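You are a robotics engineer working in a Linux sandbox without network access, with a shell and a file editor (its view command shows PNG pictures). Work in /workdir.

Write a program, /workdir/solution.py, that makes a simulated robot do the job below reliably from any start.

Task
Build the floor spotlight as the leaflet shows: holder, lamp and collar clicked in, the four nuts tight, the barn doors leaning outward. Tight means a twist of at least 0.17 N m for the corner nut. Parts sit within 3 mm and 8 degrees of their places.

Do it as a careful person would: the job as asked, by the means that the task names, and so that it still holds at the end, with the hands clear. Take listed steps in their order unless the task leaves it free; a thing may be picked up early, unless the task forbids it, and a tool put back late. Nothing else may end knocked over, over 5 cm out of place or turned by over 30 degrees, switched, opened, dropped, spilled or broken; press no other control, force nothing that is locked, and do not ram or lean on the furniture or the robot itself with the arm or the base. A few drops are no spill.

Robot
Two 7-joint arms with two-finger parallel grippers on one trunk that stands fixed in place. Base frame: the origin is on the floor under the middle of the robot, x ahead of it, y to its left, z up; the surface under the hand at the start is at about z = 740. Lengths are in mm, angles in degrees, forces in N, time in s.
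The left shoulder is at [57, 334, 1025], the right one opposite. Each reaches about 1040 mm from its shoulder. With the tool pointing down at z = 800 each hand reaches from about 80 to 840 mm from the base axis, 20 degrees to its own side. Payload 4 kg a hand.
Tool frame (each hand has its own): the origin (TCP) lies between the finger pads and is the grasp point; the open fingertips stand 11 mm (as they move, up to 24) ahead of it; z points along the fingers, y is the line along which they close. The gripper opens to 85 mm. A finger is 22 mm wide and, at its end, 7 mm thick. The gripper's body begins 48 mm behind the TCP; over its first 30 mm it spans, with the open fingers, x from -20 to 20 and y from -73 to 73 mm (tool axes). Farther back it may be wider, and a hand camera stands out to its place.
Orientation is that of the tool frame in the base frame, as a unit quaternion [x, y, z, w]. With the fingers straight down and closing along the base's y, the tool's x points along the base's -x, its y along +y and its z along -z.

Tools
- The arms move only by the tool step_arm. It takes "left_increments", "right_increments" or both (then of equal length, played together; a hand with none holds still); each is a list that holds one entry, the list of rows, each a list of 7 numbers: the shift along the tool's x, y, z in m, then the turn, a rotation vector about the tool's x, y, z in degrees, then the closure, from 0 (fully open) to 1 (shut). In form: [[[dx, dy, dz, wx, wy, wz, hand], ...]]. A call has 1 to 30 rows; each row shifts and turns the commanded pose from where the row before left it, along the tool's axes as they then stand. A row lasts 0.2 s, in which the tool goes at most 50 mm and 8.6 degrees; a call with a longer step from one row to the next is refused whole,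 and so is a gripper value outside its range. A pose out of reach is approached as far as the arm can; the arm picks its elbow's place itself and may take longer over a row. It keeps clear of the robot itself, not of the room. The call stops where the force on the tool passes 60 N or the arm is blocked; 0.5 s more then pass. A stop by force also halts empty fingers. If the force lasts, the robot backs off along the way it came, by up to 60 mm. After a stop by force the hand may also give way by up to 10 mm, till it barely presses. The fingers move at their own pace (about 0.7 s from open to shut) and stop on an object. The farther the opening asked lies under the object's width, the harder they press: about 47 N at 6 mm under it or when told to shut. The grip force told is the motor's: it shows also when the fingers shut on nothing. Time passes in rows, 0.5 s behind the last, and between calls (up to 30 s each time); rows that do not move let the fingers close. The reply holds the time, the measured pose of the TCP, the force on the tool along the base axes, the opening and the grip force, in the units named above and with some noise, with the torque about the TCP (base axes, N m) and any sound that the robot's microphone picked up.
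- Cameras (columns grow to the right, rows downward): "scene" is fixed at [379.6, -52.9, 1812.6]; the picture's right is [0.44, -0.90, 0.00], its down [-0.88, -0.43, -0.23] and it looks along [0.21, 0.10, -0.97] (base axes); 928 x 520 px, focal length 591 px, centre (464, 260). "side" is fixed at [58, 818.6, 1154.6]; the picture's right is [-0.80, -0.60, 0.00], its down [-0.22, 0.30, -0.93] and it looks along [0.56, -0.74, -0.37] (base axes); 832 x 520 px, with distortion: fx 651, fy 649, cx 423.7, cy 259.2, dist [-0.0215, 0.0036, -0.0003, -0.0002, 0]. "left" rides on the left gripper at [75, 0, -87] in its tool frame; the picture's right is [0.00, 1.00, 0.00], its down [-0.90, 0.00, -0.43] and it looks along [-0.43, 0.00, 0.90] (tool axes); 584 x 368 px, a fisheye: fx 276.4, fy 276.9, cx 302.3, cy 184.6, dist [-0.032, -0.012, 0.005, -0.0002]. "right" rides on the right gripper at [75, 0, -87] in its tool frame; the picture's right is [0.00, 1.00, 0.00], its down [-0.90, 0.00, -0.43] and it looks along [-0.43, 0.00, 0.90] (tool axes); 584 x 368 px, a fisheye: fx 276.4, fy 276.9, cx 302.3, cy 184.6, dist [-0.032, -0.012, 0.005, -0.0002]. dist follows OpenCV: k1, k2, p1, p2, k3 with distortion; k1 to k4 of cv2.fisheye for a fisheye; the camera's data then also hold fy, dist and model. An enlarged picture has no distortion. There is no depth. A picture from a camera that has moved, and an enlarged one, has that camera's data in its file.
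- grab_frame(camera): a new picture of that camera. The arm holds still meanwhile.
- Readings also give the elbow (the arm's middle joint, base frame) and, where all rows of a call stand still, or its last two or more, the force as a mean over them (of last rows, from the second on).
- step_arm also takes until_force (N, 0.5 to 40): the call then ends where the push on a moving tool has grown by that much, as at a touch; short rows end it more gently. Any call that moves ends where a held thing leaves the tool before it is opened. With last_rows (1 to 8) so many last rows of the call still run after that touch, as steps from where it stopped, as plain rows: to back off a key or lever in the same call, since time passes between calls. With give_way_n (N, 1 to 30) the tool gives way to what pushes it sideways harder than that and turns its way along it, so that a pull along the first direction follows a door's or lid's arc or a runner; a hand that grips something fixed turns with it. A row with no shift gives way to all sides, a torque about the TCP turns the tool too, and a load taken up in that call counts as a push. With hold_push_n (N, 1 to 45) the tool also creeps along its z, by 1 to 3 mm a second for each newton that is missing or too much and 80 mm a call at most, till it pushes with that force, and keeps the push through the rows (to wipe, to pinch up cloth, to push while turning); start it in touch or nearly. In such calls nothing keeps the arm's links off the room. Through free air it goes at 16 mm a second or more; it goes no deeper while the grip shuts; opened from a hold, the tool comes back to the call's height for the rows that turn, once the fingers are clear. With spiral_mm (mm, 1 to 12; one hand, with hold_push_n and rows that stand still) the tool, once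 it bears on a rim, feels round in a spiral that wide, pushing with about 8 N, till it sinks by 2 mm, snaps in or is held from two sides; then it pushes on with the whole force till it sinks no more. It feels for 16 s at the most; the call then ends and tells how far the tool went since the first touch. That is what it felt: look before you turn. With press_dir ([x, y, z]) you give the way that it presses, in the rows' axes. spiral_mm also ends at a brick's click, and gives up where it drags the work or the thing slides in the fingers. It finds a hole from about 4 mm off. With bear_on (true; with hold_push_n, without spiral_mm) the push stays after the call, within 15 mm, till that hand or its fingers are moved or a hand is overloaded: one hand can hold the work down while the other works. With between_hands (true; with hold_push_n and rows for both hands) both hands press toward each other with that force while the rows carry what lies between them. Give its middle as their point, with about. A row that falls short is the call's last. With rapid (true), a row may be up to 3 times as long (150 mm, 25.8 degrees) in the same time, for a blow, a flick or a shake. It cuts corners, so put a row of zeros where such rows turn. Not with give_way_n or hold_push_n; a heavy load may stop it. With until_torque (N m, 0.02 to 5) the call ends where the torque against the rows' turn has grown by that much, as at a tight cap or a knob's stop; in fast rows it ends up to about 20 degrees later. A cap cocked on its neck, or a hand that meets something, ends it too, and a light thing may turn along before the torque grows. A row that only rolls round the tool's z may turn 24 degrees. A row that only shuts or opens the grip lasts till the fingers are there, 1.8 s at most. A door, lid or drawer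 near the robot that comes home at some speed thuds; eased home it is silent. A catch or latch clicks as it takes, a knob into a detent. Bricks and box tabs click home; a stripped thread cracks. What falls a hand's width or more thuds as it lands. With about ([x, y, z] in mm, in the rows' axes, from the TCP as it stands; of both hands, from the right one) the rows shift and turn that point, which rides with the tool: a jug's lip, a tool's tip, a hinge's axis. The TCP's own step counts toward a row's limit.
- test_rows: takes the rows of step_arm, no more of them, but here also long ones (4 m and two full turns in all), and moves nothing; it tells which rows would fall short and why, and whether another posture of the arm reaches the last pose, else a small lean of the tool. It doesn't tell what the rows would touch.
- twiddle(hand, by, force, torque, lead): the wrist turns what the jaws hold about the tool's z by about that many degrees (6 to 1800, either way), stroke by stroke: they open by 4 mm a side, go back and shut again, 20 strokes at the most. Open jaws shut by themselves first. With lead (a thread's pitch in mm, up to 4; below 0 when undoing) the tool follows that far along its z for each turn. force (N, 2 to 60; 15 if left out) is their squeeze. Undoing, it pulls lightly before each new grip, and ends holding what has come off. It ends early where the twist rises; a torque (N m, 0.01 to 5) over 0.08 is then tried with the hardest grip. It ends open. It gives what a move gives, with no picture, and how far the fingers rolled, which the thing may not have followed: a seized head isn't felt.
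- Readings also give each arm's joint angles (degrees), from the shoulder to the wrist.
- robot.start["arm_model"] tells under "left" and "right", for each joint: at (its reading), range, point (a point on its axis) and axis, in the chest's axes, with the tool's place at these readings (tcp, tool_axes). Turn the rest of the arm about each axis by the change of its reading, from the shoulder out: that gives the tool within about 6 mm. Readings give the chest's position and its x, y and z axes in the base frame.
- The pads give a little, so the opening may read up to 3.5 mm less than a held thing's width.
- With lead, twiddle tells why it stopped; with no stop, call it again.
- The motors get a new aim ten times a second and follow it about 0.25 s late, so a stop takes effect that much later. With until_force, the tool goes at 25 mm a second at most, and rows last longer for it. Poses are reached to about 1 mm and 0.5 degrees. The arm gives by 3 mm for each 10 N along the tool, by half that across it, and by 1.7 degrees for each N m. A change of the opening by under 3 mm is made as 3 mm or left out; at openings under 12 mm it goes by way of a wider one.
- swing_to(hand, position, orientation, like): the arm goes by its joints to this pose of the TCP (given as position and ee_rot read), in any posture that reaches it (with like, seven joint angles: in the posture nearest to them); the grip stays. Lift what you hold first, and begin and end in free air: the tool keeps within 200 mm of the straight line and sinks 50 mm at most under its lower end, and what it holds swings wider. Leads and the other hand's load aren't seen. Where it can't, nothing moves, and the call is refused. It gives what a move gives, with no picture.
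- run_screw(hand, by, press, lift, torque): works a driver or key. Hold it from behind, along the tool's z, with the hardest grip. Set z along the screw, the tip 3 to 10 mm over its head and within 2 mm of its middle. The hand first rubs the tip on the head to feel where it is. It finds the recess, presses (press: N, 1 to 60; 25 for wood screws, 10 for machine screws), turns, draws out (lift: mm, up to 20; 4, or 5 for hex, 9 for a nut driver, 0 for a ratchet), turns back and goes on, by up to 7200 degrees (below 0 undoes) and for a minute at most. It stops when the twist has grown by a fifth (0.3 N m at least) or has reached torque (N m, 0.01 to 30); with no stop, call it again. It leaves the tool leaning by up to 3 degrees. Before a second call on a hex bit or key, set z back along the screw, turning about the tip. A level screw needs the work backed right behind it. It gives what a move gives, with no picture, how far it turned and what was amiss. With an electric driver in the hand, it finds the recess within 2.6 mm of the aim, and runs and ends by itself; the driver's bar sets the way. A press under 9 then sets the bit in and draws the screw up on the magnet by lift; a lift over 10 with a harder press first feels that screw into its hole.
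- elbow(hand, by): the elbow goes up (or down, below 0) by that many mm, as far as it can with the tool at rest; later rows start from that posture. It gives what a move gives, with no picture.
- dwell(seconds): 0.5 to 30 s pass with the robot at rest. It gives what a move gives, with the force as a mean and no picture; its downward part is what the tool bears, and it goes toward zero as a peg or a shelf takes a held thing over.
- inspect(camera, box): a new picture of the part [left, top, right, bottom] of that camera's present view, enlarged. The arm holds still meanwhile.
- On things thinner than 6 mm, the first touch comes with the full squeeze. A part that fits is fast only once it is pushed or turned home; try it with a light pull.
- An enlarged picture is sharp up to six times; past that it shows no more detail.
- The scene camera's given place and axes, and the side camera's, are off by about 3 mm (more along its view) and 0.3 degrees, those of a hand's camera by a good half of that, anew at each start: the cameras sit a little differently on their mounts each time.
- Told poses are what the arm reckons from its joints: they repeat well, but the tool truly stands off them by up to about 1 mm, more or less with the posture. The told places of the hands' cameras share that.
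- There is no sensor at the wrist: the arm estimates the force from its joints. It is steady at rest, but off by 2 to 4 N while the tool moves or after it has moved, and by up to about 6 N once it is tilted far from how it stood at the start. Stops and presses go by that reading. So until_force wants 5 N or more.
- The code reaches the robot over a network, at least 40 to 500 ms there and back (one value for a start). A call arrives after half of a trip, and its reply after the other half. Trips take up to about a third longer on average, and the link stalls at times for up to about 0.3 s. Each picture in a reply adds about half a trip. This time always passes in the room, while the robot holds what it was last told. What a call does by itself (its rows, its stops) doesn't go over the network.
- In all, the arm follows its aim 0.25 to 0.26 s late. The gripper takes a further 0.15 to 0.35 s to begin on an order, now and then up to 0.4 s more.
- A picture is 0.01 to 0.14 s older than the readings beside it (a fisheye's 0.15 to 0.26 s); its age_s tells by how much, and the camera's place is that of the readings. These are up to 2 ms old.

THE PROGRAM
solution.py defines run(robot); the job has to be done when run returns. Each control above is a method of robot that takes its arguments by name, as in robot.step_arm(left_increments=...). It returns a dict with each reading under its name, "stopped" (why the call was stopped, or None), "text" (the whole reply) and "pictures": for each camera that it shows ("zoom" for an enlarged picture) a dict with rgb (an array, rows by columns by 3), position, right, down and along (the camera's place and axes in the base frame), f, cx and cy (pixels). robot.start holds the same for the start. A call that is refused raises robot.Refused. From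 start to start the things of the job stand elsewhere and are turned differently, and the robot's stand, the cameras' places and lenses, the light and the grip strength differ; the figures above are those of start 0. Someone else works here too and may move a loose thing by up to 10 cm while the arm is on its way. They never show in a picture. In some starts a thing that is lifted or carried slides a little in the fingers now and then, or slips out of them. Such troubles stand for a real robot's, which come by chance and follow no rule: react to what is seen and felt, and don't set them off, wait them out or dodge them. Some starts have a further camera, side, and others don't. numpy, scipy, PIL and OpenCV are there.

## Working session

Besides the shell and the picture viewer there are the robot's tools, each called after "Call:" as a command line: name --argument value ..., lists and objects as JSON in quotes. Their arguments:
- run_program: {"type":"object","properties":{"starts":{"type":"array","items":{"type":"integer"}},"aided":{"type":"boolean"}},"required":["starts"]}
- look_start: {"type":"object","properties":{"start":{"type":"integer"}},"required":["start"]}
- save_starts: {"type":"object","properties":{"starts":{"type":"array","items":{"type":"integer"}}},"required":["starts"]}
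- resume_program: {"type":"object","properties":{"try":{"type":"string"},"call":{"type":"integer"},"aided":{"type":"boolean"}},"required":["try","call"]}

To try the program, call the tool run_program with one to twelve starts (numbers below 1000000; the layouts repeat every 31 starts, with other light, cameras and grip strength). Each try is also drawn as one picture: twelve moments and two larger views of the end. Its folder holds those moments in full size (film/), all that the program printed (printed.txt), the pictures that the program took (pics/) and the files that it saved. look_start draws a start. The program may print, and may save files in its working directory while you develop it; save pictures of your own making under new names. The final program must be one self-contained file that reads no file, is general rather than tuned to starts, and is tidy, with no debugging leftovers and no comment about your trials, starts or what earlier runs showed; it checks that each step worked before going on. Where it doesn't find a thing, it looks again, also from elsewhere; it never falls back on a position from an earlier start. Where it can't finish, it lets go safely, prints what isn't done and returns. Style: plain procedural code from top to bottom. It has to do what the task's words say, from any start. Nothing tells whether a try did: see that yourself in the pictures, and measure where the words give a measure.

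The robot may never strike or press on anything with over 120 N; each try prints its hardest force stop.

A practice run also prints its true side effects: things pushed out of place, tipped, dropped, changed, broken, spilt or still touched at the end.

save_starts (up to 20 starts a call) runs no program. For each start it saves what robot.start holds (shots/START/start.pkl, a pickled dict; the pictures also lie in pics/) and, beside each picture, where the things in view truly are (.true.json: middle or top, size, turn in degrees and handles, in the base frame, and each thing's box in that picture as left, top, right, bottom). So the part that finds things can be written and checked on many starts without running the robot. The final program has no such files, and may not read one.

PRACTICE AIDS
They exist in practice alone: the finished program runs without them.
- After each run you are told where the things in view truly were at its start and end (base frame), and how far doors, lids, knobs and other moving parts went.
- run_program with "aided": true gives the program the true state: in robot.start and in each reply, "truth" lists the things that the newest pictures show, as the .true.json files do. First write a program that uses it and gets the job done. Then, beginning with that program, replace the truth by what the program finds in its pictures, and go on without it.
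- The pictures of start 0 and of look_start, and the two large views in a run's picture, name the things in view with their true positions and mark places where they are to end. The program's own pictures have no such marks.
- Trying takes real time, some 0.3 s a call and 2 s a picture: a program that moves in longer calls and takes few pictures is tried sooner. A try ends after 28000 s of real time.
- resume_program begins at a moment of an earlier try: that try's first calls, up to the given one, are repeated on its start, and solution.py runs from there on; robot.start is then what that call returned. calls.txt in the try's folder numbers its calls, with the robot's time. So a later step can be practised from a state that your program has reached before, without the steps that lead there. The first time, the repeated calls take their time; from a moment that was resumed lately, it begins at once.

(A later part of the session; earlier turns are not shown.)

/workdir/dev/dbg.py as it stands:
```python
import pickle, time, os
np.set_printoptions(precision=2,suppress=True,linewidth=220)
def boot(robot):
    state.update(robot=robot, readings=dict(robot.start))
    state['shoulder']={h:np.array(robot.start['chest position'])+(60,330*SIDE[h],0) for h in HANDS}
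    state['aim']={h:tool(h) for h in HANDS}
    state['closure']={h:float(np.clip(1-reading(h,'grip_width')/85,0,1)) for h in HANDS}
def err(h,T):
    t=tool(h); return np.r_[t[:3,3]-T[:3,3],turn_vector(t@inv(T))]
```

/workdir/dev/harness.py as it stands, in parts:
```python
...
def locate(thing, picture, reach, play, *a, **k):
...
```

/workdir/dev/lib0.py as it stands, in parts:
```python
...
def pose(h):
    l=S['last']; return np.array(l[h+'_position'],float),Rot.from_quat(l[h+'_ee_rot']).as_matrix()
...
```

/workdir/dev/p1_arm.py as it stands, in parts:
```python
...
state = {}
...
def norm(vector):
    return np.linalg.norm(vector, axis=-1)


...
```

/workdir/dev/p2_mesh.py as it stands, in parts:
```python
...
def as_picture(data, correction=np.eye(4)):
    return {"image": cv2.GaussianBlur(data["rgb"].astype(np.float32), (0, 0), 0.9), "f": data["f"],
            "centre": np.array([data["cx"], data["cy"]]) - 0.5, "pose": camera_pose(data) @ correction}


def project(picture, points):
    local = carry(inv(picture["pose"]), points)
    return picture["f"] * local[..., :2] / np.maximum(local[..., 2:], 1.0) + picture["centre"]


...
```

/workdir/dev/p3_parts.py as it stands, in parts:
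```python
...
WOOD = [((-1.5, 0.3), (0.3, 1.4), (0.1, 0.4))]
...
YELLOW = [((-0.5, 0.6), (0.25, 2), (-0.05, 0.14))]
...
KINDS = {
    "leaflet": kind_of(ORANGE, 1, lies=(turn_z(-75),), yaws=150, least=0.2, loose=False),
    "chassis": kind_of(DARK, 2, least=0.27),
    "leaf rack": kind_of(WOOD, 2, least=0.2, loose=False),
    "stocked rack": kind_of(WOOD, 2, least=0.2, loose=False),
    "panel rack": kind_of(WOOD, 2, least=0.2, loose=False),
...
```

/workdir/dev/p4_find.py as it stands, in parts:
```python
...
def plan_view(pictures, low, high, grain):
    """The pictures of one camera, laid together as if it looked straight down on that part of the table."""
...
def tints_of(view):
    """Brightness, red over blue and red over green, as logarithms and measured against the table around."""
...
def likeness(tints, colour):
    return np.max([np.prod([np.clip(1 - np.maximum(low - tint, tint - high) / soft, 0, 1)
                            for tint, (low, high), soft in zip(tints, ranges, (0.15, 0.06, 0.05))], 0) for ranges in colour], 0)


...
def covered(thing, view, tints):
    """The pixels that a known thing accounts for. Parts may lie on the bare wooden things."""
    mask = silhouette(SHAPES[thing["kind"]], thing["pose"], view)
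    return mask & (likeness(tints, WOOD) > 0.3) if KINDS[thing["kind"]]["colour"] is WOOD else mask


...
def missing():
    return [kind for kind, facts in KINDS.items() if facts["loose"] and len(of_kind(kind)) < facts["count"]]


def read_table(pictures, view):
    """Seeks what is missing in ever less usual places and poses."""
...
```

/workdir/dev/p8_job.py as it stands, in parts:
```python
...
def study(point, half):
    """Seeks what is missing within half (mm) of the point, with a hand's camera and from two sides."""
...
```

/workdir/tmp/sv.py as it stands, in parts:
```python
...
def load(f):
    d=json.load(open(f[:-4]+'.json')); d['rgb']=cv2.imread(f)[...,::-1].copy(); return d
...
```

```bash
cd /workdir; cat > tmp/le.py <<'E'
import re,glob,sys
import numpy as np
np.set_printoptions(precision=2,suppress=True,linewidth=200)
rows=[]
for f in sorted(glob.glob('runs/%s_start*/log.txt'%sys.argv[1])):
    L=open(f).read().split('\n'); ctx=''; errs=[]
    for i,l in enumerate(L):
        if l.startswith('STEP'): kind=' '.join(l.split()[2:-1])
        if '  > ' in l: ctx=l.split()[1]; errs=[]
        m=re.match(r'\s+line \w+ err \[(.*?)\] \[(.*?)\]',l)
        if m and ctx=='put_home':
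            errs.append(np.array((m[1]+' '+m[2]).split(),float))
            if len(errs)==5:
                e=np.array(errs); rows.append(e); print(f.split('/')[1][9:],kind[:6].ljust(6),*[str(x[:2]) for x in e],'dz %.1f'%e[4,2],'rot',e[3,3:])
r=np.array(rows); print(np.sqrt((r[:,:,:2]**2).sum(2).mean(0)))
E
python3 tmp/le.py 025 | cut -c1-150
```

```text
0 mount  [-0.2 -0.3] [-0.3 -0.4] [-0.2 -0.1] [ 0.4 -0.3] [ 0.9 -0.1] dz 3.9 rot [0.4 0.2 0. ]
0 lens   [ 0.3 -0.5] [-0.3  0.1] [-0.6  0.2] [-0.1 -0.3] [ 0.7 -0.5] dz 4.1 rot [-0.   0.  -0.2]
0 collar [-0.3 -0.3] [0.3 0. ] [-0.3 -0.3] [0.6 0. ] [0.4 0.5] dz 8.2 rot [ 0.2 -0.1 -0.2]
16 holder [ 0.3 -0.3] [-1.1  0. ] [-0.3  0.1] [0.3 0. ] [0.4 0. ] dz 5.8 rot [ 0.1 -0.   0.1]
16 reflec [-0.3  0.4] [0.1 1.2] [-0.2  0.2] [0.  0.4] [ 0.3 -0. ] dz 4.3 rot [ 0.  -0.1 -0. ]
16 lamp   [0.6 0. ] [-0.3  0.2] [-0.4  0.3] [ 0.  -0.1] [ 0.6 -0.1] dz 4.3 rot [-0.  -0.  -0.1]
16 ring   [-0.1  0.3] [0.3 0.2] [0.7 0.4] [0.4 0.2] [0.2 0.2] dz 3.9 rot [ 0.  -0.2  0.2]
16 louvre [-0.2  0.1] [0.3 0.6] [-0.3 -0.7] [0.4 0.4] [0.6 0.8] dz 84.7 rot [ 0.2 -0.1  0. ]
16 louvre [0.  0.4] [ 0.1 -0.9] [0.1 0.4] [-0.1  0.1] [-0.3  0.8] dz 5.1 rot [0.1 0.  0. ]
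19 mount  [ 0.7 -0.3] [-0.4  0.2] [ 0.7 -0. ] [-0.6  0.2] [-0.4  0.2] dz 3.8 rot [-0.   0.3  0.2]
19 collar [-0.8  0.6] [-0.1  0.6] [ 0.3 -0.7] [-0.3 -0.4] [-0.   0.8] dz -0.4 rot [ 0.2  0.2 -0.1]
19 leaf   [-0.2 -0.7] [-0.1 -0.1] [-0.  -0.2] [ 0.2 -0.3] [-0.2 -0.7] dz 5.3 rot [ 0.2  0.2 -0.2]
2 mount  [-0.3  0.1] [-0.1  0.2] [ 0.1 -0. ] [0.3 0.2] [0.1 0.3] dz 3.9 rot [-0.1  0.1 -0.1]
2 lens   [-0.2 -0.3] [-0.2  0.3] [-0.3  0.2] [0.4 0.4] [ 0.7 -0.2] dz 4.0 rot [-0.1  0.1  0.2]
2 collar [0.3 0.1] [ 0.3 -0. ] [0.6 0.2] [-0.3 -0.1] [-0.6  0.3] dz 2.8 rot [0.3 0.1 0.1]
2 filter [ 0.4 -0.7] [-0.1  0.5] [ 0.5 -0. ] [-0.5 -0.2] [ 0.1 -0.3] dz 3.0 rot [0.3 0.1 0.2]
2 leaf   [-0.   0.1] [-0.3  0.1] [-0. -0.] [ 0.1 -0.5] [0.1 0.2] dz 3.9 rot [ 0.1 -0.  -0. ]
2 leaf   [-0.5 -0.6] [0.7 0.3] [0.6 0.4] [-0.5 -0.3] [ 0.4 -0.5] dz 3.9 rot [0.  0.  0.3]
2 leaf   [ 0.8 -0.2] [0.2 0.3] [-1.2 -0.4] [0.3 0.2] [ 0.6 -0.3] dz 4.6 rot [-0.   0.6  0. ]
2 leaf   [-0.1  0. ] [-0.  -0.1] [0.6 0. ] [-0.9  0.2] [-0.3  0.1] dz 18.7 rot [0.1 0.2 0.2]
2 leaf   [-0.5  0. ] [-0.2  0. ] [0.1 0.1] [ 0.3 -0.3] [0.2 0. ] dz 17.0 rot [ 0.1  0.2 -0.1]
2 leaf   [0.2 0.3] [-0.4 -0.4] [-0.  -0.4] [ 0.2 -0.2] [ 0.9 -0.1] dz 20.0 rot [-0.   0.3 -0.1]
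2 leaf   [ 0.2 -0.2] [0.1 0.2] [ 0.1 -0.1] [-0.  -0.3] [-0.1 -0.4] dz 14.6 rot [ 0.1 -0.2 -0.3]
2 leaf   [-0.1  0.5] [0.2 0.5] [-0.4  0.5] [-0.4 -0.2] [-0.4 -0.6] dz 12.4 rot [0.2 0.1 0.3]
21 louvre [-0.  -0.1] [-0.3 -0.8] [ 0.7 -0. ] [0.2 0.3] [-0.1  1. ] dz 4.2 rot [0.1 0.1 0.3]
21 louvre [-0.3 -0.5] [ 0.1 -0.3] [0.1 0.7] [-0.6  0.7] [ 0.  -0.1] dz 94.4 rot [ 0.2 -0.7 -0. ]
21 louvre [ 0.8 -0.2] [-0.2 -0.8] [-0.6  0. ] [-0.3 -0.1] [ 0.6 -0.7] dz 93.1 rot [-0.  -0.1  0.1]
21 louvre [ 0.6 -0.1] [-0.7  1.1] [-1.3 -1.4] [-0.8 -0.9] [ 0.2 -1.3] dz 84.3 rot [-0.3  0.7 -0.2]
21 louvre [-0.1  0. ] [ 0.1 -0.9] [-0.2 -0.7] [ 0.3 -0.6] [-0.9 -1.2] dz 83.9 rot [-0.2 -0.  -0.2]
24 mount  [-0.4  0.1] [-0.3  0.2] [0.1 0.6] [ 0.3 -0.7] [0.5 0.5] dz 3.8 rot [ 0.1 -0.   0.1]
24 collar [ 0.4 -0.2] [-0.5  0.6] [ 0.1 -0.7] [-0.1 -0.7] [0.3 0.5] dz 3.3 rot [-0.1  0.1 -0.1]
24 leaf   [ 0.4 -0. ] [-0.2  0.2] [ 0.  -0.5] [-0.5  0.6] [0.  0.1] dz 1.8 rot [-0.1  0.2 -0. ]
24 leaf   [ 0.4 -0.3] [-0.1 -0. ] [-0.2  0.2] [-0.1  0.2] [ 0.8 -0.1] dz 14.9 rot [-0.  -0.4  0.1]
24 leaf   [ 0.  -0.4] [ 0.  -0.6] [ 0.  -0.3] [ 0.  -0.4] [0.1 0.1] dz 19.3 rot [-0.  -0.1 -0.4]
24 leaf   [ 0.6 -0.1] [-0.4  0.7] [0.3 0.4] [ 0.4 -0.4] [0.2 0.1] dz 21.6 rot [-0.1 -0.3  0. ]
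24 leaf   [-0.5  0.8] [ 0.1 -0.3] [-0.3  0.5] [ 0.3 -0.7] [ 0.5 -0.8] dz 20.7 rot [ 0.   0.1 -0.1]
3 holder [-0.3 -0.2] [0.5 0.1] [ 0.2 -0.5] [ 0.1 -0.6] [ 0.1 -0.2] dz 0.2 rot [0.1 0.  0.2]
3 reflec [-0.  -0.1] [-0.4 -0.5] [-0.4 -0.6] [ 0.5 -0.2] [0.5 0.5] dz 4.9 rot [ 0.1  0.2 -0.4]
3 lamp   [-0.6 -0. ] [ 0.8 -0.1] [0.2 0.3] [0.2 0.2] [0.  0.4] dz 3.7 rot [ 0.  -0.1 -0.4]
3 ring   [-1.   0.1] [-0.4 -0.1] [-0.4 -0.4] [-0. -0.] [0.8 0.1] dz 3.9 rot [ 0.1 -0.1  0.1]
5 mount  [-1.2 -0.3] [-0.7 -0.1] [-0.5 -0.1] [ 0.  -0.1] [0.4 0.1] dz 3.9 rot [-0.   0.1 -0.4]
5 nut    [0. 0.] [-0.1  0.1] [0.1 0.1] [0.2 0. ] [0.6 0. ] dz 5.5 rot [ 0.1  0.4 -0.2]
5 nut    [ 0.2 -0.2] [-0.3  0.8] [-0.3  0.1] [-0.3  0. ] [ 0.4 -0.3] dz 4.3 rot [ 0.  -0.1  0. ]
5 nut    [-0.3 -0. ] [ 0.1 -0.4] [0.6 0.7] [-0.1 -0.4] [0.3 0.1] dz 3.7 rot [-0.2 -0.2  0.1]
5 nut    [0.4 0.2] [0.4 0.4] [0.5 0.3] [ 0.1 -0.6] [ 1.6 -1. ] dz 5.4 rot [-0.2  0.1 -0.1]
7 holder [ 0.4 -0.2] [ 0.6 -0. ] [-0.3  0.6] [ 0.5 -0.3] [ 0.5 -0.2] dz 7.5 rot [0.1 0.2 0.1]
7 reflec [0.6 0.2] [-0.1 -0.6] [-0.4 -0.1] [-0.3 -0. ] [0.5 0.2] dz 4.6 rot [ 0.  -0.2  0.2]
7 lamp   [-0.1  0.5] [-0.1 -0.1] [ 0.2 -0.2] [ 0.2 -0.5] [-0.  -0.3] dz 3.3 rot [ 0.1 -0.1 -0.2]
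7 ring   [-0.8 -0.4] [0. 0.] [ 0.4 -0.2] [-0.3  0. ] [ 0.  -0.2] dz 4.0 rot [-0.  0.  0.]
7 louvre [ 0.4 -0.2] [-0.3 -0. ] [0.2 0.1] [0.3 0.4] [-0.2  1.1] dz 65.0 rot [0.  0.1 0.2]
7 louvre [ 0.2 -0.1] [ 0.2 -0.1] [ 0.1 -0.3] [-0.1 -0.2] [-0.3  0.9] dz 63.4 rot [-0.2  0.4  0.1]
7 louvre [-0.1 -1. ] [-0.5 -0.4] [0.4 0.3] [-0.1 -0.1] [-0.5  1.1] dz 62.6 rot [-0.2  0.5 -0.3]
7 louvre [-0.4  0.4] [-0.6 -0.6] [0.3 0.6] [0.4 0.1] [0.  1.1] dz 61.7 rot [ 0.1  0.3 -0.2]
8 holder [-0.1 -0.2] [0.2 0.9] [0.2 0.4] [-0.   0.2] [ 0.9 -0.4] dz 8.1 rot [-0.   0.1 -0. ]
8 holder [0.6 0.1] [-0.   0.3] [ 0.6 -0.3] [0.4 0. ] [ 0.6 -0.3] dz 7.8 rot [-0.2  0.3 -0.3]
8 holder [ 0.1 -0.2] [0.3 0. ] [ 0.4 -0.4] [-0.  -0.1] [ 0.9 -0.2] dz 8.4 rot [-0.  -0.1  0.5]
8 holder [0.5 0.1] [0.3 0.5] [ 0.2 -0.5] [-0.1  0.1] [ 1.1 -0.2] dz 8.0 rot [0.1 0.  0.4]
9 mount  [ 0.5 -1.1] [-1.3 -0.3] [-0.1  0.6] [ 0.5 -0.5] [-0.3  0.1] dz 3.5 rot [ 0.3  0.1 -0.1]
9 collar [-0.1  1. ] [-0.1 -0.6] [-0.   0.1] [-0.2  0.4] [ 0.8 -0.3] dz 7.8 rot [-0.  -0.2 -0. ]
9 leaf   [-0.3  0.1] [-0.2  0.5] [0.  0.3] [-0.5 -0.7] [0.2 0.1] dz 4.2 rot [ 0.2  0.2 -0. ]
9 leaf   [ 0.2 -0.2] [0.2 0.2] [0.3 0.1] [0.5 0.1] [ 0.3 -0.2] dz 19.6 rot [ 0.1 -0.2  0.2]
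9 leaf   [0.2 0.5] [0.5 0.5] [-0.2 -0.3] [-0.2 -0.5] [ 0.2 -0.3] dz 19.3 rot [-0.2 -0.2 -0.2]
9 leaf   [ 0.4 -0.5] [0.5 0.3] [-1.   2.2] [-0.6  1.3] [-0.1  2.3] dz 23.7 rot [0.9 0.2 0.4]
[0.58 0.61 0.66 0.53 0.79]
```

```bash
cd /workdir
cat tmp/st1.py; cat tmp/sv.py; cat tmp/g1.py; ls runs/024_start8 runs/024_start8/pics | head -70
```

```text
import glob,sys
for f in sorted(glob.glob('/workdir/dev/p[1-9]_*.py'))+['/workdir/dev/dbg.py']: exec(open(f).read())
_rating=rating; best=[]
def rating(kind,pose,score,view,paint):
    r=_rating(kind,pose,score,view,paint); best.append((r,score,kind)); return r
_fm=find_missing
def find_missing(*a):
    best.clear(); t0=time.time(); _fm(*a); print('    ',a[-2:],[(k,'%.2f %.2f'%max(b for b in best if b[2]==k)[:2]) for k in {b[2] for b in best}],'%.1fs'%(time.time()-t0))
ims=[]
for d in sorted(glob.glob('runs/024_start*')):
    if sys.argv[1:] and d[14:] not in sys.argv[1:]: continue
    out,things,table=pickle.load(open(d+'/study.pkl','rb'))
    for kind,point,half,pics,truth in out:
        state.update(table=table,refuted=[],things=[t for t in things if not (t['kind']==kind and half==100 and norm(centre_of(t)[:2]-point[:2])<5 or d[14:]=='8' and t['kind']=='lamp')])
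        n=len(state['things']); pictures=[as_picture(p[0],p[1]) for p in pics]; views=[]
        print(d,kind,point.round(),missing())
        for picture,p in zip(pictures,pics):
            view=plan_view([picture],point[:2]-half,point[:2]+half,1.0)
            faces=[face for corners in hand_boxes(85,85)[:4] for face in box(*corners.T.ravel())]
            view['image'][silhouette(shape_of(round_about(faces,2),50),p[2],view)]=0; views.append(view)
        read_close_up(pictures,views)
        for t in state['things'][n:]:
            c=centre_of(t); x=min(truth,key=lambda x:norm(np.subtract(x.get('centre',(0,0,0)),c)))
            print('  ->',t['kind'],c.round(1),'tilt %.0f'%angle_between(t['pose'][:3,2],Z),'true',x['name'],x['centre'],x.get('tilt'))
        for picture in pictures:
            im=np.ascontiguousarray(picture['image'][...,::-1].astype(np.uint8))
            for t in state['things'][n:]:
                sh=SHAPES[t['kind']]
                for u in project(picture,carry(t['pose'],sh['points'][visible_edges(sh,t['pose'],picture)])): cv2.circle(im,(int(u[0]),int(u[1])),1,(0,0,255),-1)
            ims.append(cv2.resize(im,(300,300),interpolation=cv2.INTER_AREA))
while len(ims)%6: ims.append(ims[0]*0)
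cv2.imwrite('tmp/m.png',np.vstack([np.hstack(ims[i:i+6]) for i in range(0,len(ims),6)]))
import glob,json,cv2,pickle,numpy as np
def rundir(i): return glob.glob(f'/workdir/runs/01[012]_start{i}')[0]
def load(f):
    d=json.load(open(f[:-4]+'.json')); d['rgb']=cv2.imread(f)[...,::-1].copy(); return d
def survey_data(i):
    r=rundir(i); fs=sorted(glob.glob(r+'/pics/*.png')); k=max(j for j,f in enumerate(fs) if f.endswith('_scene.png'))
    return fs[k],fs[k+1:k+10],fs[k+10:],pickle.load(open(r+'/truth.pkl','rb'))
def pic(run,n):
    calls=[int(l.split()[0]) for l in open(f'/workdir/runs/{run}/calls.txt') if 'inspect' in l]
    fs=sorted(glob.glob(f'/workdir/runs/{run}/pics/*_zoom.png'),key=lambda f:int(f.split('/')[-1].split('_')[0]))
    return load(fs[calls.index(n)-len(calls)])
import glob,sys
for f in sorted(glob.glob('/workdir/dev/p[1-9]_*.py'))+['/workdir/dev/dbg.py']: exec(open(f).read())
state['grips']={}; state['shoulder']={h:np.array([60,330*SIDE[h],1024.8]) for h in HANDS}; state['hold']=None
def setup(i):
    _,state['things'],_,state['table']=pickle.load(open(f'/workdir/tmp/s{i}.pkl','rb'))
    state['meeting spots']=[np.array([x,y,980.]) for x in (430,520) for y in (-80,80)]
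    state['chassis']=of_kind('chassis')[0]; state['chassis']['seat']=np.eye(4)
def desc(r):
    f=r['first']; t=angle_between((f['pose']@f['grip']['frame'])[:3,2],-Z)
    return '%s%s%.0f/w%.0f/g%.0f/c%.0f'%(f['hand'][0],'D' if 'last' in r else 'R' if 'down' in r else 'H',t,f['grip']['width'],f['gap'],r['cost'])
def why(step,t):
    k=step['kind']
    if not ways_to_seat(step,grips_of(k),[t]): return 'NOSEAT'
    return 'NONE' if ways_to_hold(k,[t['pose']@l for l in likes(k)],grips_of(k),[t],40) else 'NOPICK'
def seat(step,t): t.update(pose=seat_of(step),seat=step['seat'])
def upto(i,n):
    setup(i)
    for step in STEPS[:n]:
        if loose(step['kind']): seat(step,loose(step['kind'])[0])
def cached_grips():
    key=hash(open('/workdir/dev/p5_plan.py').read().split('def likes')[0]) if 0 else open('/workdir/dev/p5_plan.py').read().split('def likes')[0]
    try:
        k,g=pickle.load(open('/workdir/tmp/grips.pkl','rb')); assert k==key; state['grips']=g
    except Exception:
        t0=time.time()
        for k in PINCHES: grips_of(k)
        print({k:len(v) for k,v in state['grips'].items()},time.time()-t0); pickle.dump((key,state['grips']),open('/workdir/tmp/grips.pkl','wb'))
cached_grips()
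if __name__=='__main__':
  for i in map(int,sys.argv[1:]):
    setup(i); out=[]; t0=time.time()
    for step in STEPS:
        k=step['kind']
        if not loose(k): continue
        r,t=plan_for(step)
        if t is None:
            t=loose(k)[0]; out.append(k[:4]+':'+why(step,t)+str(centre_of(t).round().astype(int))+'t%.0f'%angle_between(t['pose'][:3,2],Z))
        elif 'last' not in r or r['cost']>4.5: out.append(k[:4]+':'+desc(r))
        seat(step,t)
    print(i,' '.join(out),int(time.time()-t0),flush=True)
runs/024_start8:
calls.txt
film
film.png
log.txt
pics
printed.txt
solution.py
study.pkl

runs/024_start8/pics:
000_left.json
000_left.png
000_right.json
000_right.png
000_scene.json
000_scene.png
000_side.json
000_side.png
003_zoom.json
003_zoom.png
007_zoom.json
007_zoom.png
010_zoom.json
010_zoom.png
013_zoom.json
013_zoom.png
023_zoom.json
023_zoom.png
024_zoom.json
024_zoom.png
025_zoom.json
025_zoom.png
026_zoom.json
026_zoom.png
027_zoom.json
027_zoom.png
028_zoom.json
028_zoom.png
029_zoom.json
029_zoom.png
030_zoom.json
030_zoom.png
031_zoom.json
031_zoom.png
032_scene.json
032_scene.png
037_zoom.json
037_zoom.png
040_zoom.json
040_zoom.png
```

```bash
cd /workdir; export OMP_NUM_THREADS=1 OPENBLAS_NUM_THREADS=1; cat > tmp/lp.py <<'E'
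import glob,sys
for f in sorted(glob.glob('/workdir/dev/p[1-9]_*.py'))+['/workdir/dev/dbg.py']: exec(open(f).read())
ims=[]
for d in ('runs/024_start8','runs/024_start3'):
    out,things,table=pickle.load(open(d+'/study.pkl','rb'))
    for kind,point,half,pics,truth in out:
        x=[t for t in truth if 'capsule' in t['name']]
        if not x or norm(np.subtract(x[0]['centre'],point)[:2])>60: continue
        print(d,kind,point,x)
        state.update(table=table,refuted=[],things=[t for t in things if t['kind']!='lamp'])
        for p in pics:
            picture=as_picture(p[0],p[1]); view=plan_view([picture],point[:2]-half,point[:2]+half,1.0); T=tints_of(view)
            free=np.ones(T[0].shape,bool)
            for t in state['things']: free&=~covered(t,view,T)
            u=project(view,x[0]['centre']).astype(int)
            s=np.s_[u[1]-35:u[1]+35,u[0]-35:u[0]+35]
            row=[view['image'][s][...,::-1]]+[np.dstack([m[s]*255]*3) for m in (likeness(T,YELLOW),likeness(T,WOOD),free,np.clip(T[1]/1.5,0,1),np.clip(T[2]/.3,0,1))]
            ims.append(cv2.resize(np.hstack(row).astype(np.uint8),None,fx=3.5,fy=3.5,interpolation=cv2.INTER_NEAREST))
            y=likeness(T,YELLOW)[s]>.9; w=(likeness(T,WOOD)[s]>.9)&~y
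            print('yellow',[np.percentile(t[s][y],(10,50,90)).round(2) for t in T],'wood',[np.percentile(t[s][w],(10,50,90)).round(2) for t in T])
cv2.imwrite('tmp/m.png',np.vstack(ims))
E
python3 tmp/lp.py
```

```text
runs/024_start8 leaf [542.29 434.07 750.  ] [{'name': 'lamp capsule', 'centre': [581.0, 391.0, 753.0], 'size': [15.0, 15.0, 43.0], 'yaw': 5.0, 'tilt': 90, 'foot_top_z': [745.0, 762.0]}]
yellow [array([-0.22,  0.12,  0.22]), array([0.36, 0.39, 0.96]), array([0.01, 0.12, 0.14])] wood [array([-0.89, -0.32, -0.04]), array([0.42, 0.48, 0.54]), array([0.15, 0.19, 0.21])]
yellow [array([-0.34, -0.1 ,  0.07]), array([0.41, 0.79, 1.04]), array([0.07, 0.11, 0.14])] wood [array([-1.07, -0.55, -0.17]), array([0.43, 0.5 , 0.59]), array([0.15, 0.2 , 0.25])]
runs/024_start3 lamp [390.1 654.  750. ] [{'name': 'lamp capsule', 'centre': [394.0, 660.0, 752.0], 'size': [15.0, 15.0, 43.0], 'yaw': -66.0, 'tilt': 107, 'foot_top_z': [737.0, 767.0]}]
yellow [array([-0.23,  0.03,  0.16]), array([0.34, 0.64, 0.99]), array([0.06, 0.09, 0.13])] wood [array([-0.92, -0.52, -0.08]), array([0.43, 0.49, 0.56]), array([0.16, 0.2 , 0.23])]
yellow [array([-0.35, -0.13,  0.04]), array([0.32, 0.41, 0.92]), array([-0.03,  0.07,  0.14])] wood [array([-0.98, -0.53, -0.14]), array([0.41, 0.47, 0.51]), array([0.15, 0.17, 0.2 ])]
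```

View /workdir/tmp/m.png

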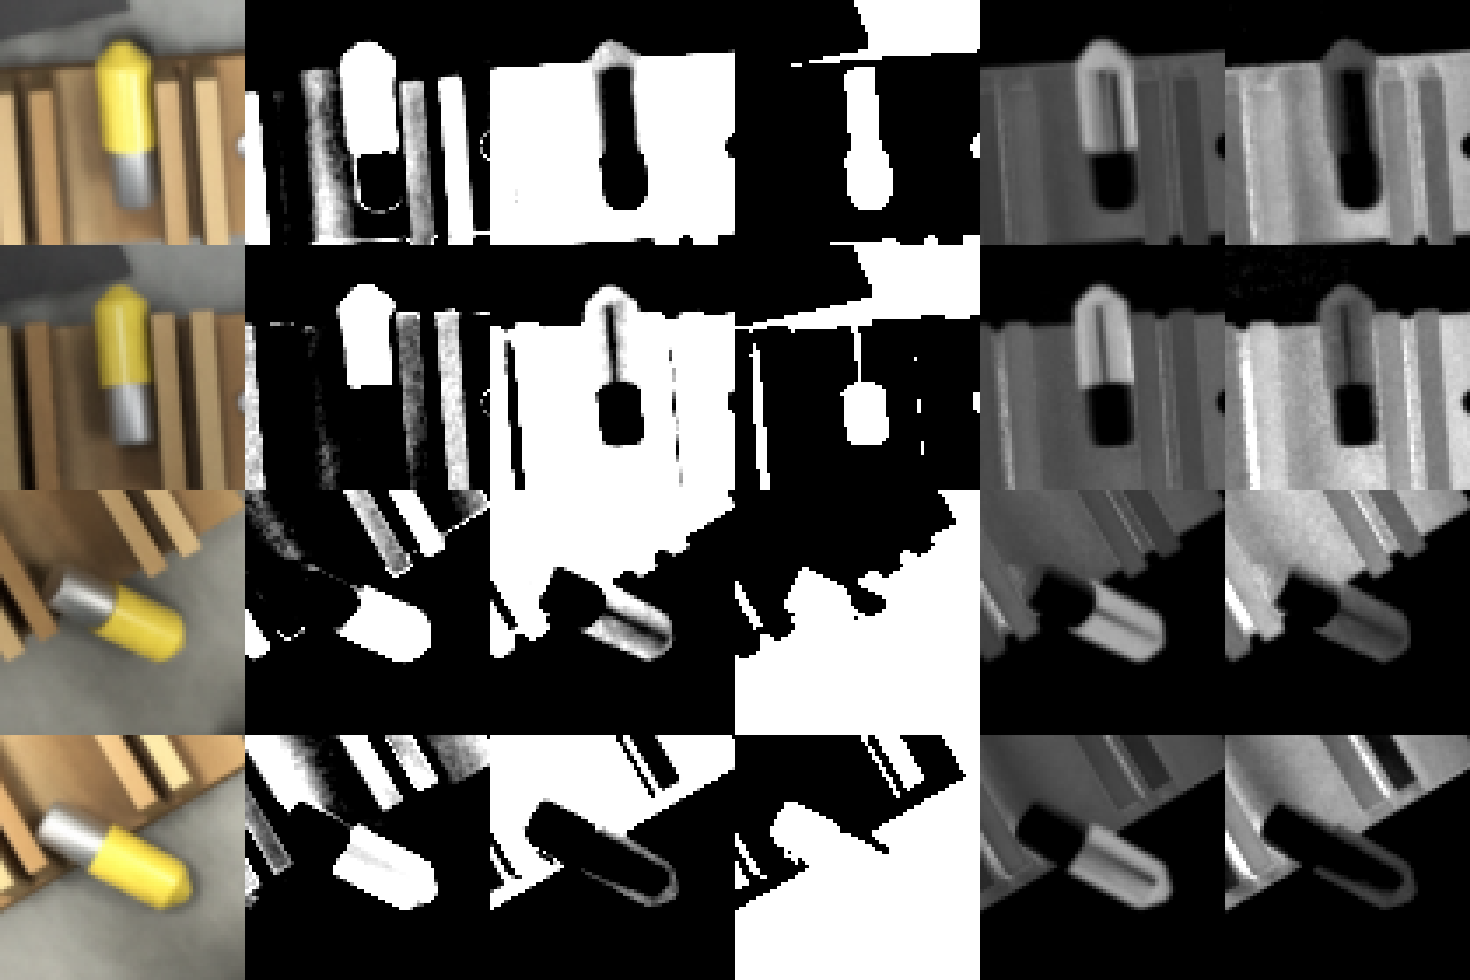

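```bash
cd /workdir; export OMP_NUM_THREADS=1 OPENBLAS_NUM_THREADS=1; python3 - <<'E'
p='dev/p4_find.py'; s=open(p).read()
s=s.replace('''    return mask & (likeness(tints, WOOD) > 0.3) if KINDS[thing["kind"]]["colour"] is WOOD else mask''',
'''    if KINDS[thing["kind"]]["colour"] is WOOD:
        mask &= (likeness(tints, WOOD) > 0.3) & (tints[1] < 4.3 * tints[2])
    return mask''')
open(p,'w').write(s)
E
cat > tmp/sy.py <<'E'
import glob,sys
for f in sorted(glob.glob('/workdir/dev/p[1-9]_*.py'))+['/workdir/dev/dbg.py']: exec(open(f).read())
sys.path.insert(0,'/workdir/tmp'); from sv import load
_rating=rating; best=[]
def rating(kind,pose,score,view,paint):
    r=_rating(kind,pose,score,view,paint); best.append((r,score,kind,tuple(pose[:3,3].round()))); return r
_fm=find_missing
def find_missing(*a):
    best.clear(); t0=time.time(); _fm(*a); print('    ',a[-2:],[(k,'%.2f %.2f %s %s'%max(b for b in best if b[2]==k)) for k in {b[2] for b in best} if k in missing()+['lamp']],'%.1fs'%(time.time()-t0))
def tiles(run,k=0):
    fs=sorted(glob.glob(f'/workdir/runs/{run}/pics/*_zoom.png'),key=lambda f:int(f.split('/')[-1].split('_')[0]))
    return [as_picture(load(f)) for f in fs[4:13]]
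if __name__=='__main__':
  for run in sys.argv[1:]:
    state.clear(); state.update(things=[],refuted=[],hints=[]); pictures=tiles(run)
    read_table(pictures, plan_view(pictures, (-50, -750), (1100, 1150), 1.5)); print(run,missing(),[(round(h[0],2),h[1],h[2].round()) for h in state['hints'] if h[1] in missing()])
E
python3 tmp/sy.py 025_start8 024_start8 024_start3 025_start3 024_start17 024_start16 2>&1 | sed 's/np.float64//g'; python3 tmp/st1.py 8 3
```

```text
     (True, None) [('leaf', '0.91 0.91 leaf ((587.0), (497.0), (741.0))'), ('lamp', '0.65 0.72 lamp ((580.0), (371.0), (747.0))')] 6.0s
     (False, 0.5) [] 2.1s
025_start8 [] []
     (True, None) [('leaf', '0.91 0.92 leaf ((587.0), (497.0), (741.0))'), ('lamp', '0.67 0.73 lamp ((580.0), (371.0), (747.0))')] 5.9s
     (False, 0.5) [] 2.1s
024_start8 [] []
     (True, None) [('lamp', '0.49 0.53 lamp ((374.0), (667.0), (747.0))')] 6.4s
024_start3 [] []
     (True, None) [('lamp', '0.49 0.51 lamp ((374.0), (668.0), (747.0))')] 6.5s
025_start3 [] []
     (True, None) [('leaf', '0.86 0.87 leaf ((785.0), (487.0), (741.0))'), ('lamp', '0.59 0.60 lamp ((733.0), (201.0), (747.0))')] 6.2s
     (False, 0.5) [('leaf', '0.69 0.70 leaf ((383.0), (316.0), (760.0))')] 2.9s
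     (True, 0.45) [('leaf', '0.34 0.35 leaf ((882.0), (-459.0), (741.0))')] 1.1s
024_start17 ['leaf'] []
     (True, None) [('leaf', '0.89 0.89 leaf ((358.0), (890.0), (741.0))'), ('ring', '0.24 0.36 ring ((207.0), (491.0), (740.0))'), ('lamp', '0.66 0.66 lamp ((383.0), (652.0), (747.0))')] 7.1s
     (False, 0.5) [('leaf', '0.46 0.46 leaf ((56.0), (481.0), (751.0))')] 15.0s
     (True, 0.45) [('leaf', '0.36 0.36 leaf ((104.0), (478.0), (747.0))')] 1.2s
024_start16 ['leaf'] []
runs/024_start3 lamp [390. 654. 750.] ['lamp']
     (True, 0.62) [('lamp', '0.70 0.71')] 0.4s
  -> lamp [392.2 660.9 752.2] tilt 108 true lamp capsule [394.0, 660.0, 752.0] 107
runs/024_start8 leaf [542. 434. 750.] ['leaf', 'lamp']
     (True, 0.62) [('leaf', '0.74 0.75'), ('lamp', '0.58 0.63')] 0.9s
     (True, 0.62) [('lamp', '0.56 0.64')] 0.4s
     (False, 0.53) [('lamp', '0.58 0.63')] 1.0s
  -> leaf [543.2 440.  744.2] tilt 115 true barn door leaf [543.0, 439.0, 744.0] 114
  -> lamp [581.2 392.7 753.2] tilt 89 true lamp capsule [581.0, 391.0, 753.0] 90
```

```bash
cd /workdir; cat > tmp/cs.py <<'E'
import re,glob,sys,collections
import numpy as np
S=collections.defaultdict(list)
for f in sorted(glob.glob('runs/%s_start*/log.txt'%sys.argv[1])):
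    L=open(f).read().split('\n'); ctx=''; kind=''; shut=False; last=None
    for i,l in enumerate(L):
        if l.startswith('STEP'): kind=' '.join(l.split()[2:-1])
        if '  > ' in l: ctx=l.split()[1]; shut=False
        if 'shut' in l: shut=True
        m=re.match(r'\s+locate (.*?) ([\d.]+) at \[(.*?)\] moved \[(.*?)\] \[(.*?)\] o(\d+)',l)
        if m and (m[1]==kind or ctx in ('put_home','click_in','tighten')):
            key=(ctx+'+'*shut,m[1]+('' if m[1]==kind else '/'+kind[:4]))
            if last==(key,m[6]): S[key][-1]=max(S[key][-1],int(float(m[2])*100))
            else: S[key].append(int(float(m[2])*100))
            last=(key,m[6])
for k in sorted(S): print(*k,*sorted(S[k]))
E
python3 tmp/cs.py 025 | cut -c1-170; python3 - <<'E'
import pickle
for n in (211,371,532):
    s=pickle.load(open(f'/workdir/runs/025_start10/ck0{n}.pkl','rb')); print([(t['pose'][:3,3].round(),t.get('unsure')) for t in s['things'] if t['kind']=='mount'])
E
```

```text
check_seat collar 50 81 81 81 82
check_seat filter 86
check_seat holder 76 79 79 79 82
check_seat lamp 71 75 87
check_seat leaf 21 23 31 35 38 41 43 44 55 55 56 63 69 69
check_seat lens 78 85
check_seat louvred panel 83 88 90
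check_seat mount 75 78 80 84 84 86
check_seat nut 67 71 88 89
check_seat reflector 80 87 87
check_seat ring 86 87 88
click_in chassis/coll 51 54 55 56 71 72 72 75
click_in collar 25 25 26 27 78 79 80 81
click_in+ chassis/hold 75
click_in+ chassis/lamp 69 72 75
click_in+ holder 51
click_in+ lamp 62 68 72
pass_over lamp 76 77 77 78
pass_over leaf 43 50 60 63 64 65 66 68 68 68 70 71 71 72 73 73 79 79 84 87 87 89 91 92 94 95
pass_over+ lamp 77 81
pass_over+ leaf 42 53 54 57 59 61 64 65 67 72 79 83 88
pick_up collar 79 83 88 88 89 89
pick_up filter 88
pick_up holder 77 77 79 81 87
pick_up lamp 72 74 79 81 82 82 87
pick_up leaf 32 43 48 51 51 62 63 67 74 75 78 82 83 85 87 88 89 95
pick_up lens 75 90
pick_up louvred panel 43 45 47 73 77
pick_up mount 73 73 76 77 79 82 83
pick_up nut 61 67 87 89
pick_up reflector 76 82 84
pick_up ring 76 81 81
pick_up+ collar 78 85 90 90 92
pick_up+ filter 89
pick_up+ holder 62 64 68 70 77
pick_up+ lamp 42 64 71 72 73 77
pick_up+ leaf 49 56 56 59 68 73 74 85 88 90 90 91 92 92
pick_up+ lens 74 78
pick_up+ louvred panel 32 49 50 83 89
pick_up+ mount 77 78 81 81 84 86 89
pick_up+ nut 81 86 88 89
pick_up+ reflector 73 73 75
pick_up+ ring 62 70 73
put_home chassis/coll 74 75 77 78 82
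put_home chassis/filt 55
put_home chassis/hold 51 57 57 62 65 65 66
put_home chassis/lamp 56 57 78
put_home chassis/leaf 45 46 47 60 61 63 63 64 64 66 67 67 70 80 81 85 86 90
put_home chassis/lens 68 78
put_home chassis/louv 67 67 67 68 68 68 69 69 70 70 72
put_home chassis/moun 66 68 76 76 77 79
put_home chassis/nut 68 69 70 72
put_home chassis/refl 60 63 71
put_home chassis/ring 64 66 66
put_home collar 74 85 87 88 89
put_home collar/filt 77
put_home collar/leaf 0 0 0 0 66 67 78 81 81 81 81 82 82 82 82 83 84 87
put_home filter 88
put_home holder 70 72 75 76 76 77 78
put_home holder/lamp 74 82 90
put_home lamp 59 61 62
put_home leaf 44 47 51 53 54 56 56 57 60 63 64 68 75 76 82 85 89 91
put_home lens 79 83
put_home louvred panel 48 67 69 70 71 73 76 80 81 88 89
put_home mount 77 80 84 86 88 88
put_home mount/coll 77 83 84 87 89
put_home mount/lens 74 75
put_home nut 84 84 85 88
put_home reflector 73 77 77
put_home reflector/ring 57 64 64
put_home ring 65 72 74
refine collar 76 77 80 82 84 85 86
refine filter 77
refine holder 69 72 73 74 80 83
refine lamp 68 70 71 72 78 79 80 82 85
refine leaf 27 55 56 60 63 65 72 74 76 77 78 79 79 79 81 82 82 85 88 90 95
refine lens 84 88
refine louvred panel 74 76 78 81 92
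refine mount 74 76 76 77 79 80 81 82
refine nut 61 63 86 87
refine reflector 77 88 92
refine ring 80 84 85
tighten chassis/nut 17 56 72 76 80 81 85
tighten+ nut 15 66 69 70 86 89
[]
[]
[]
```

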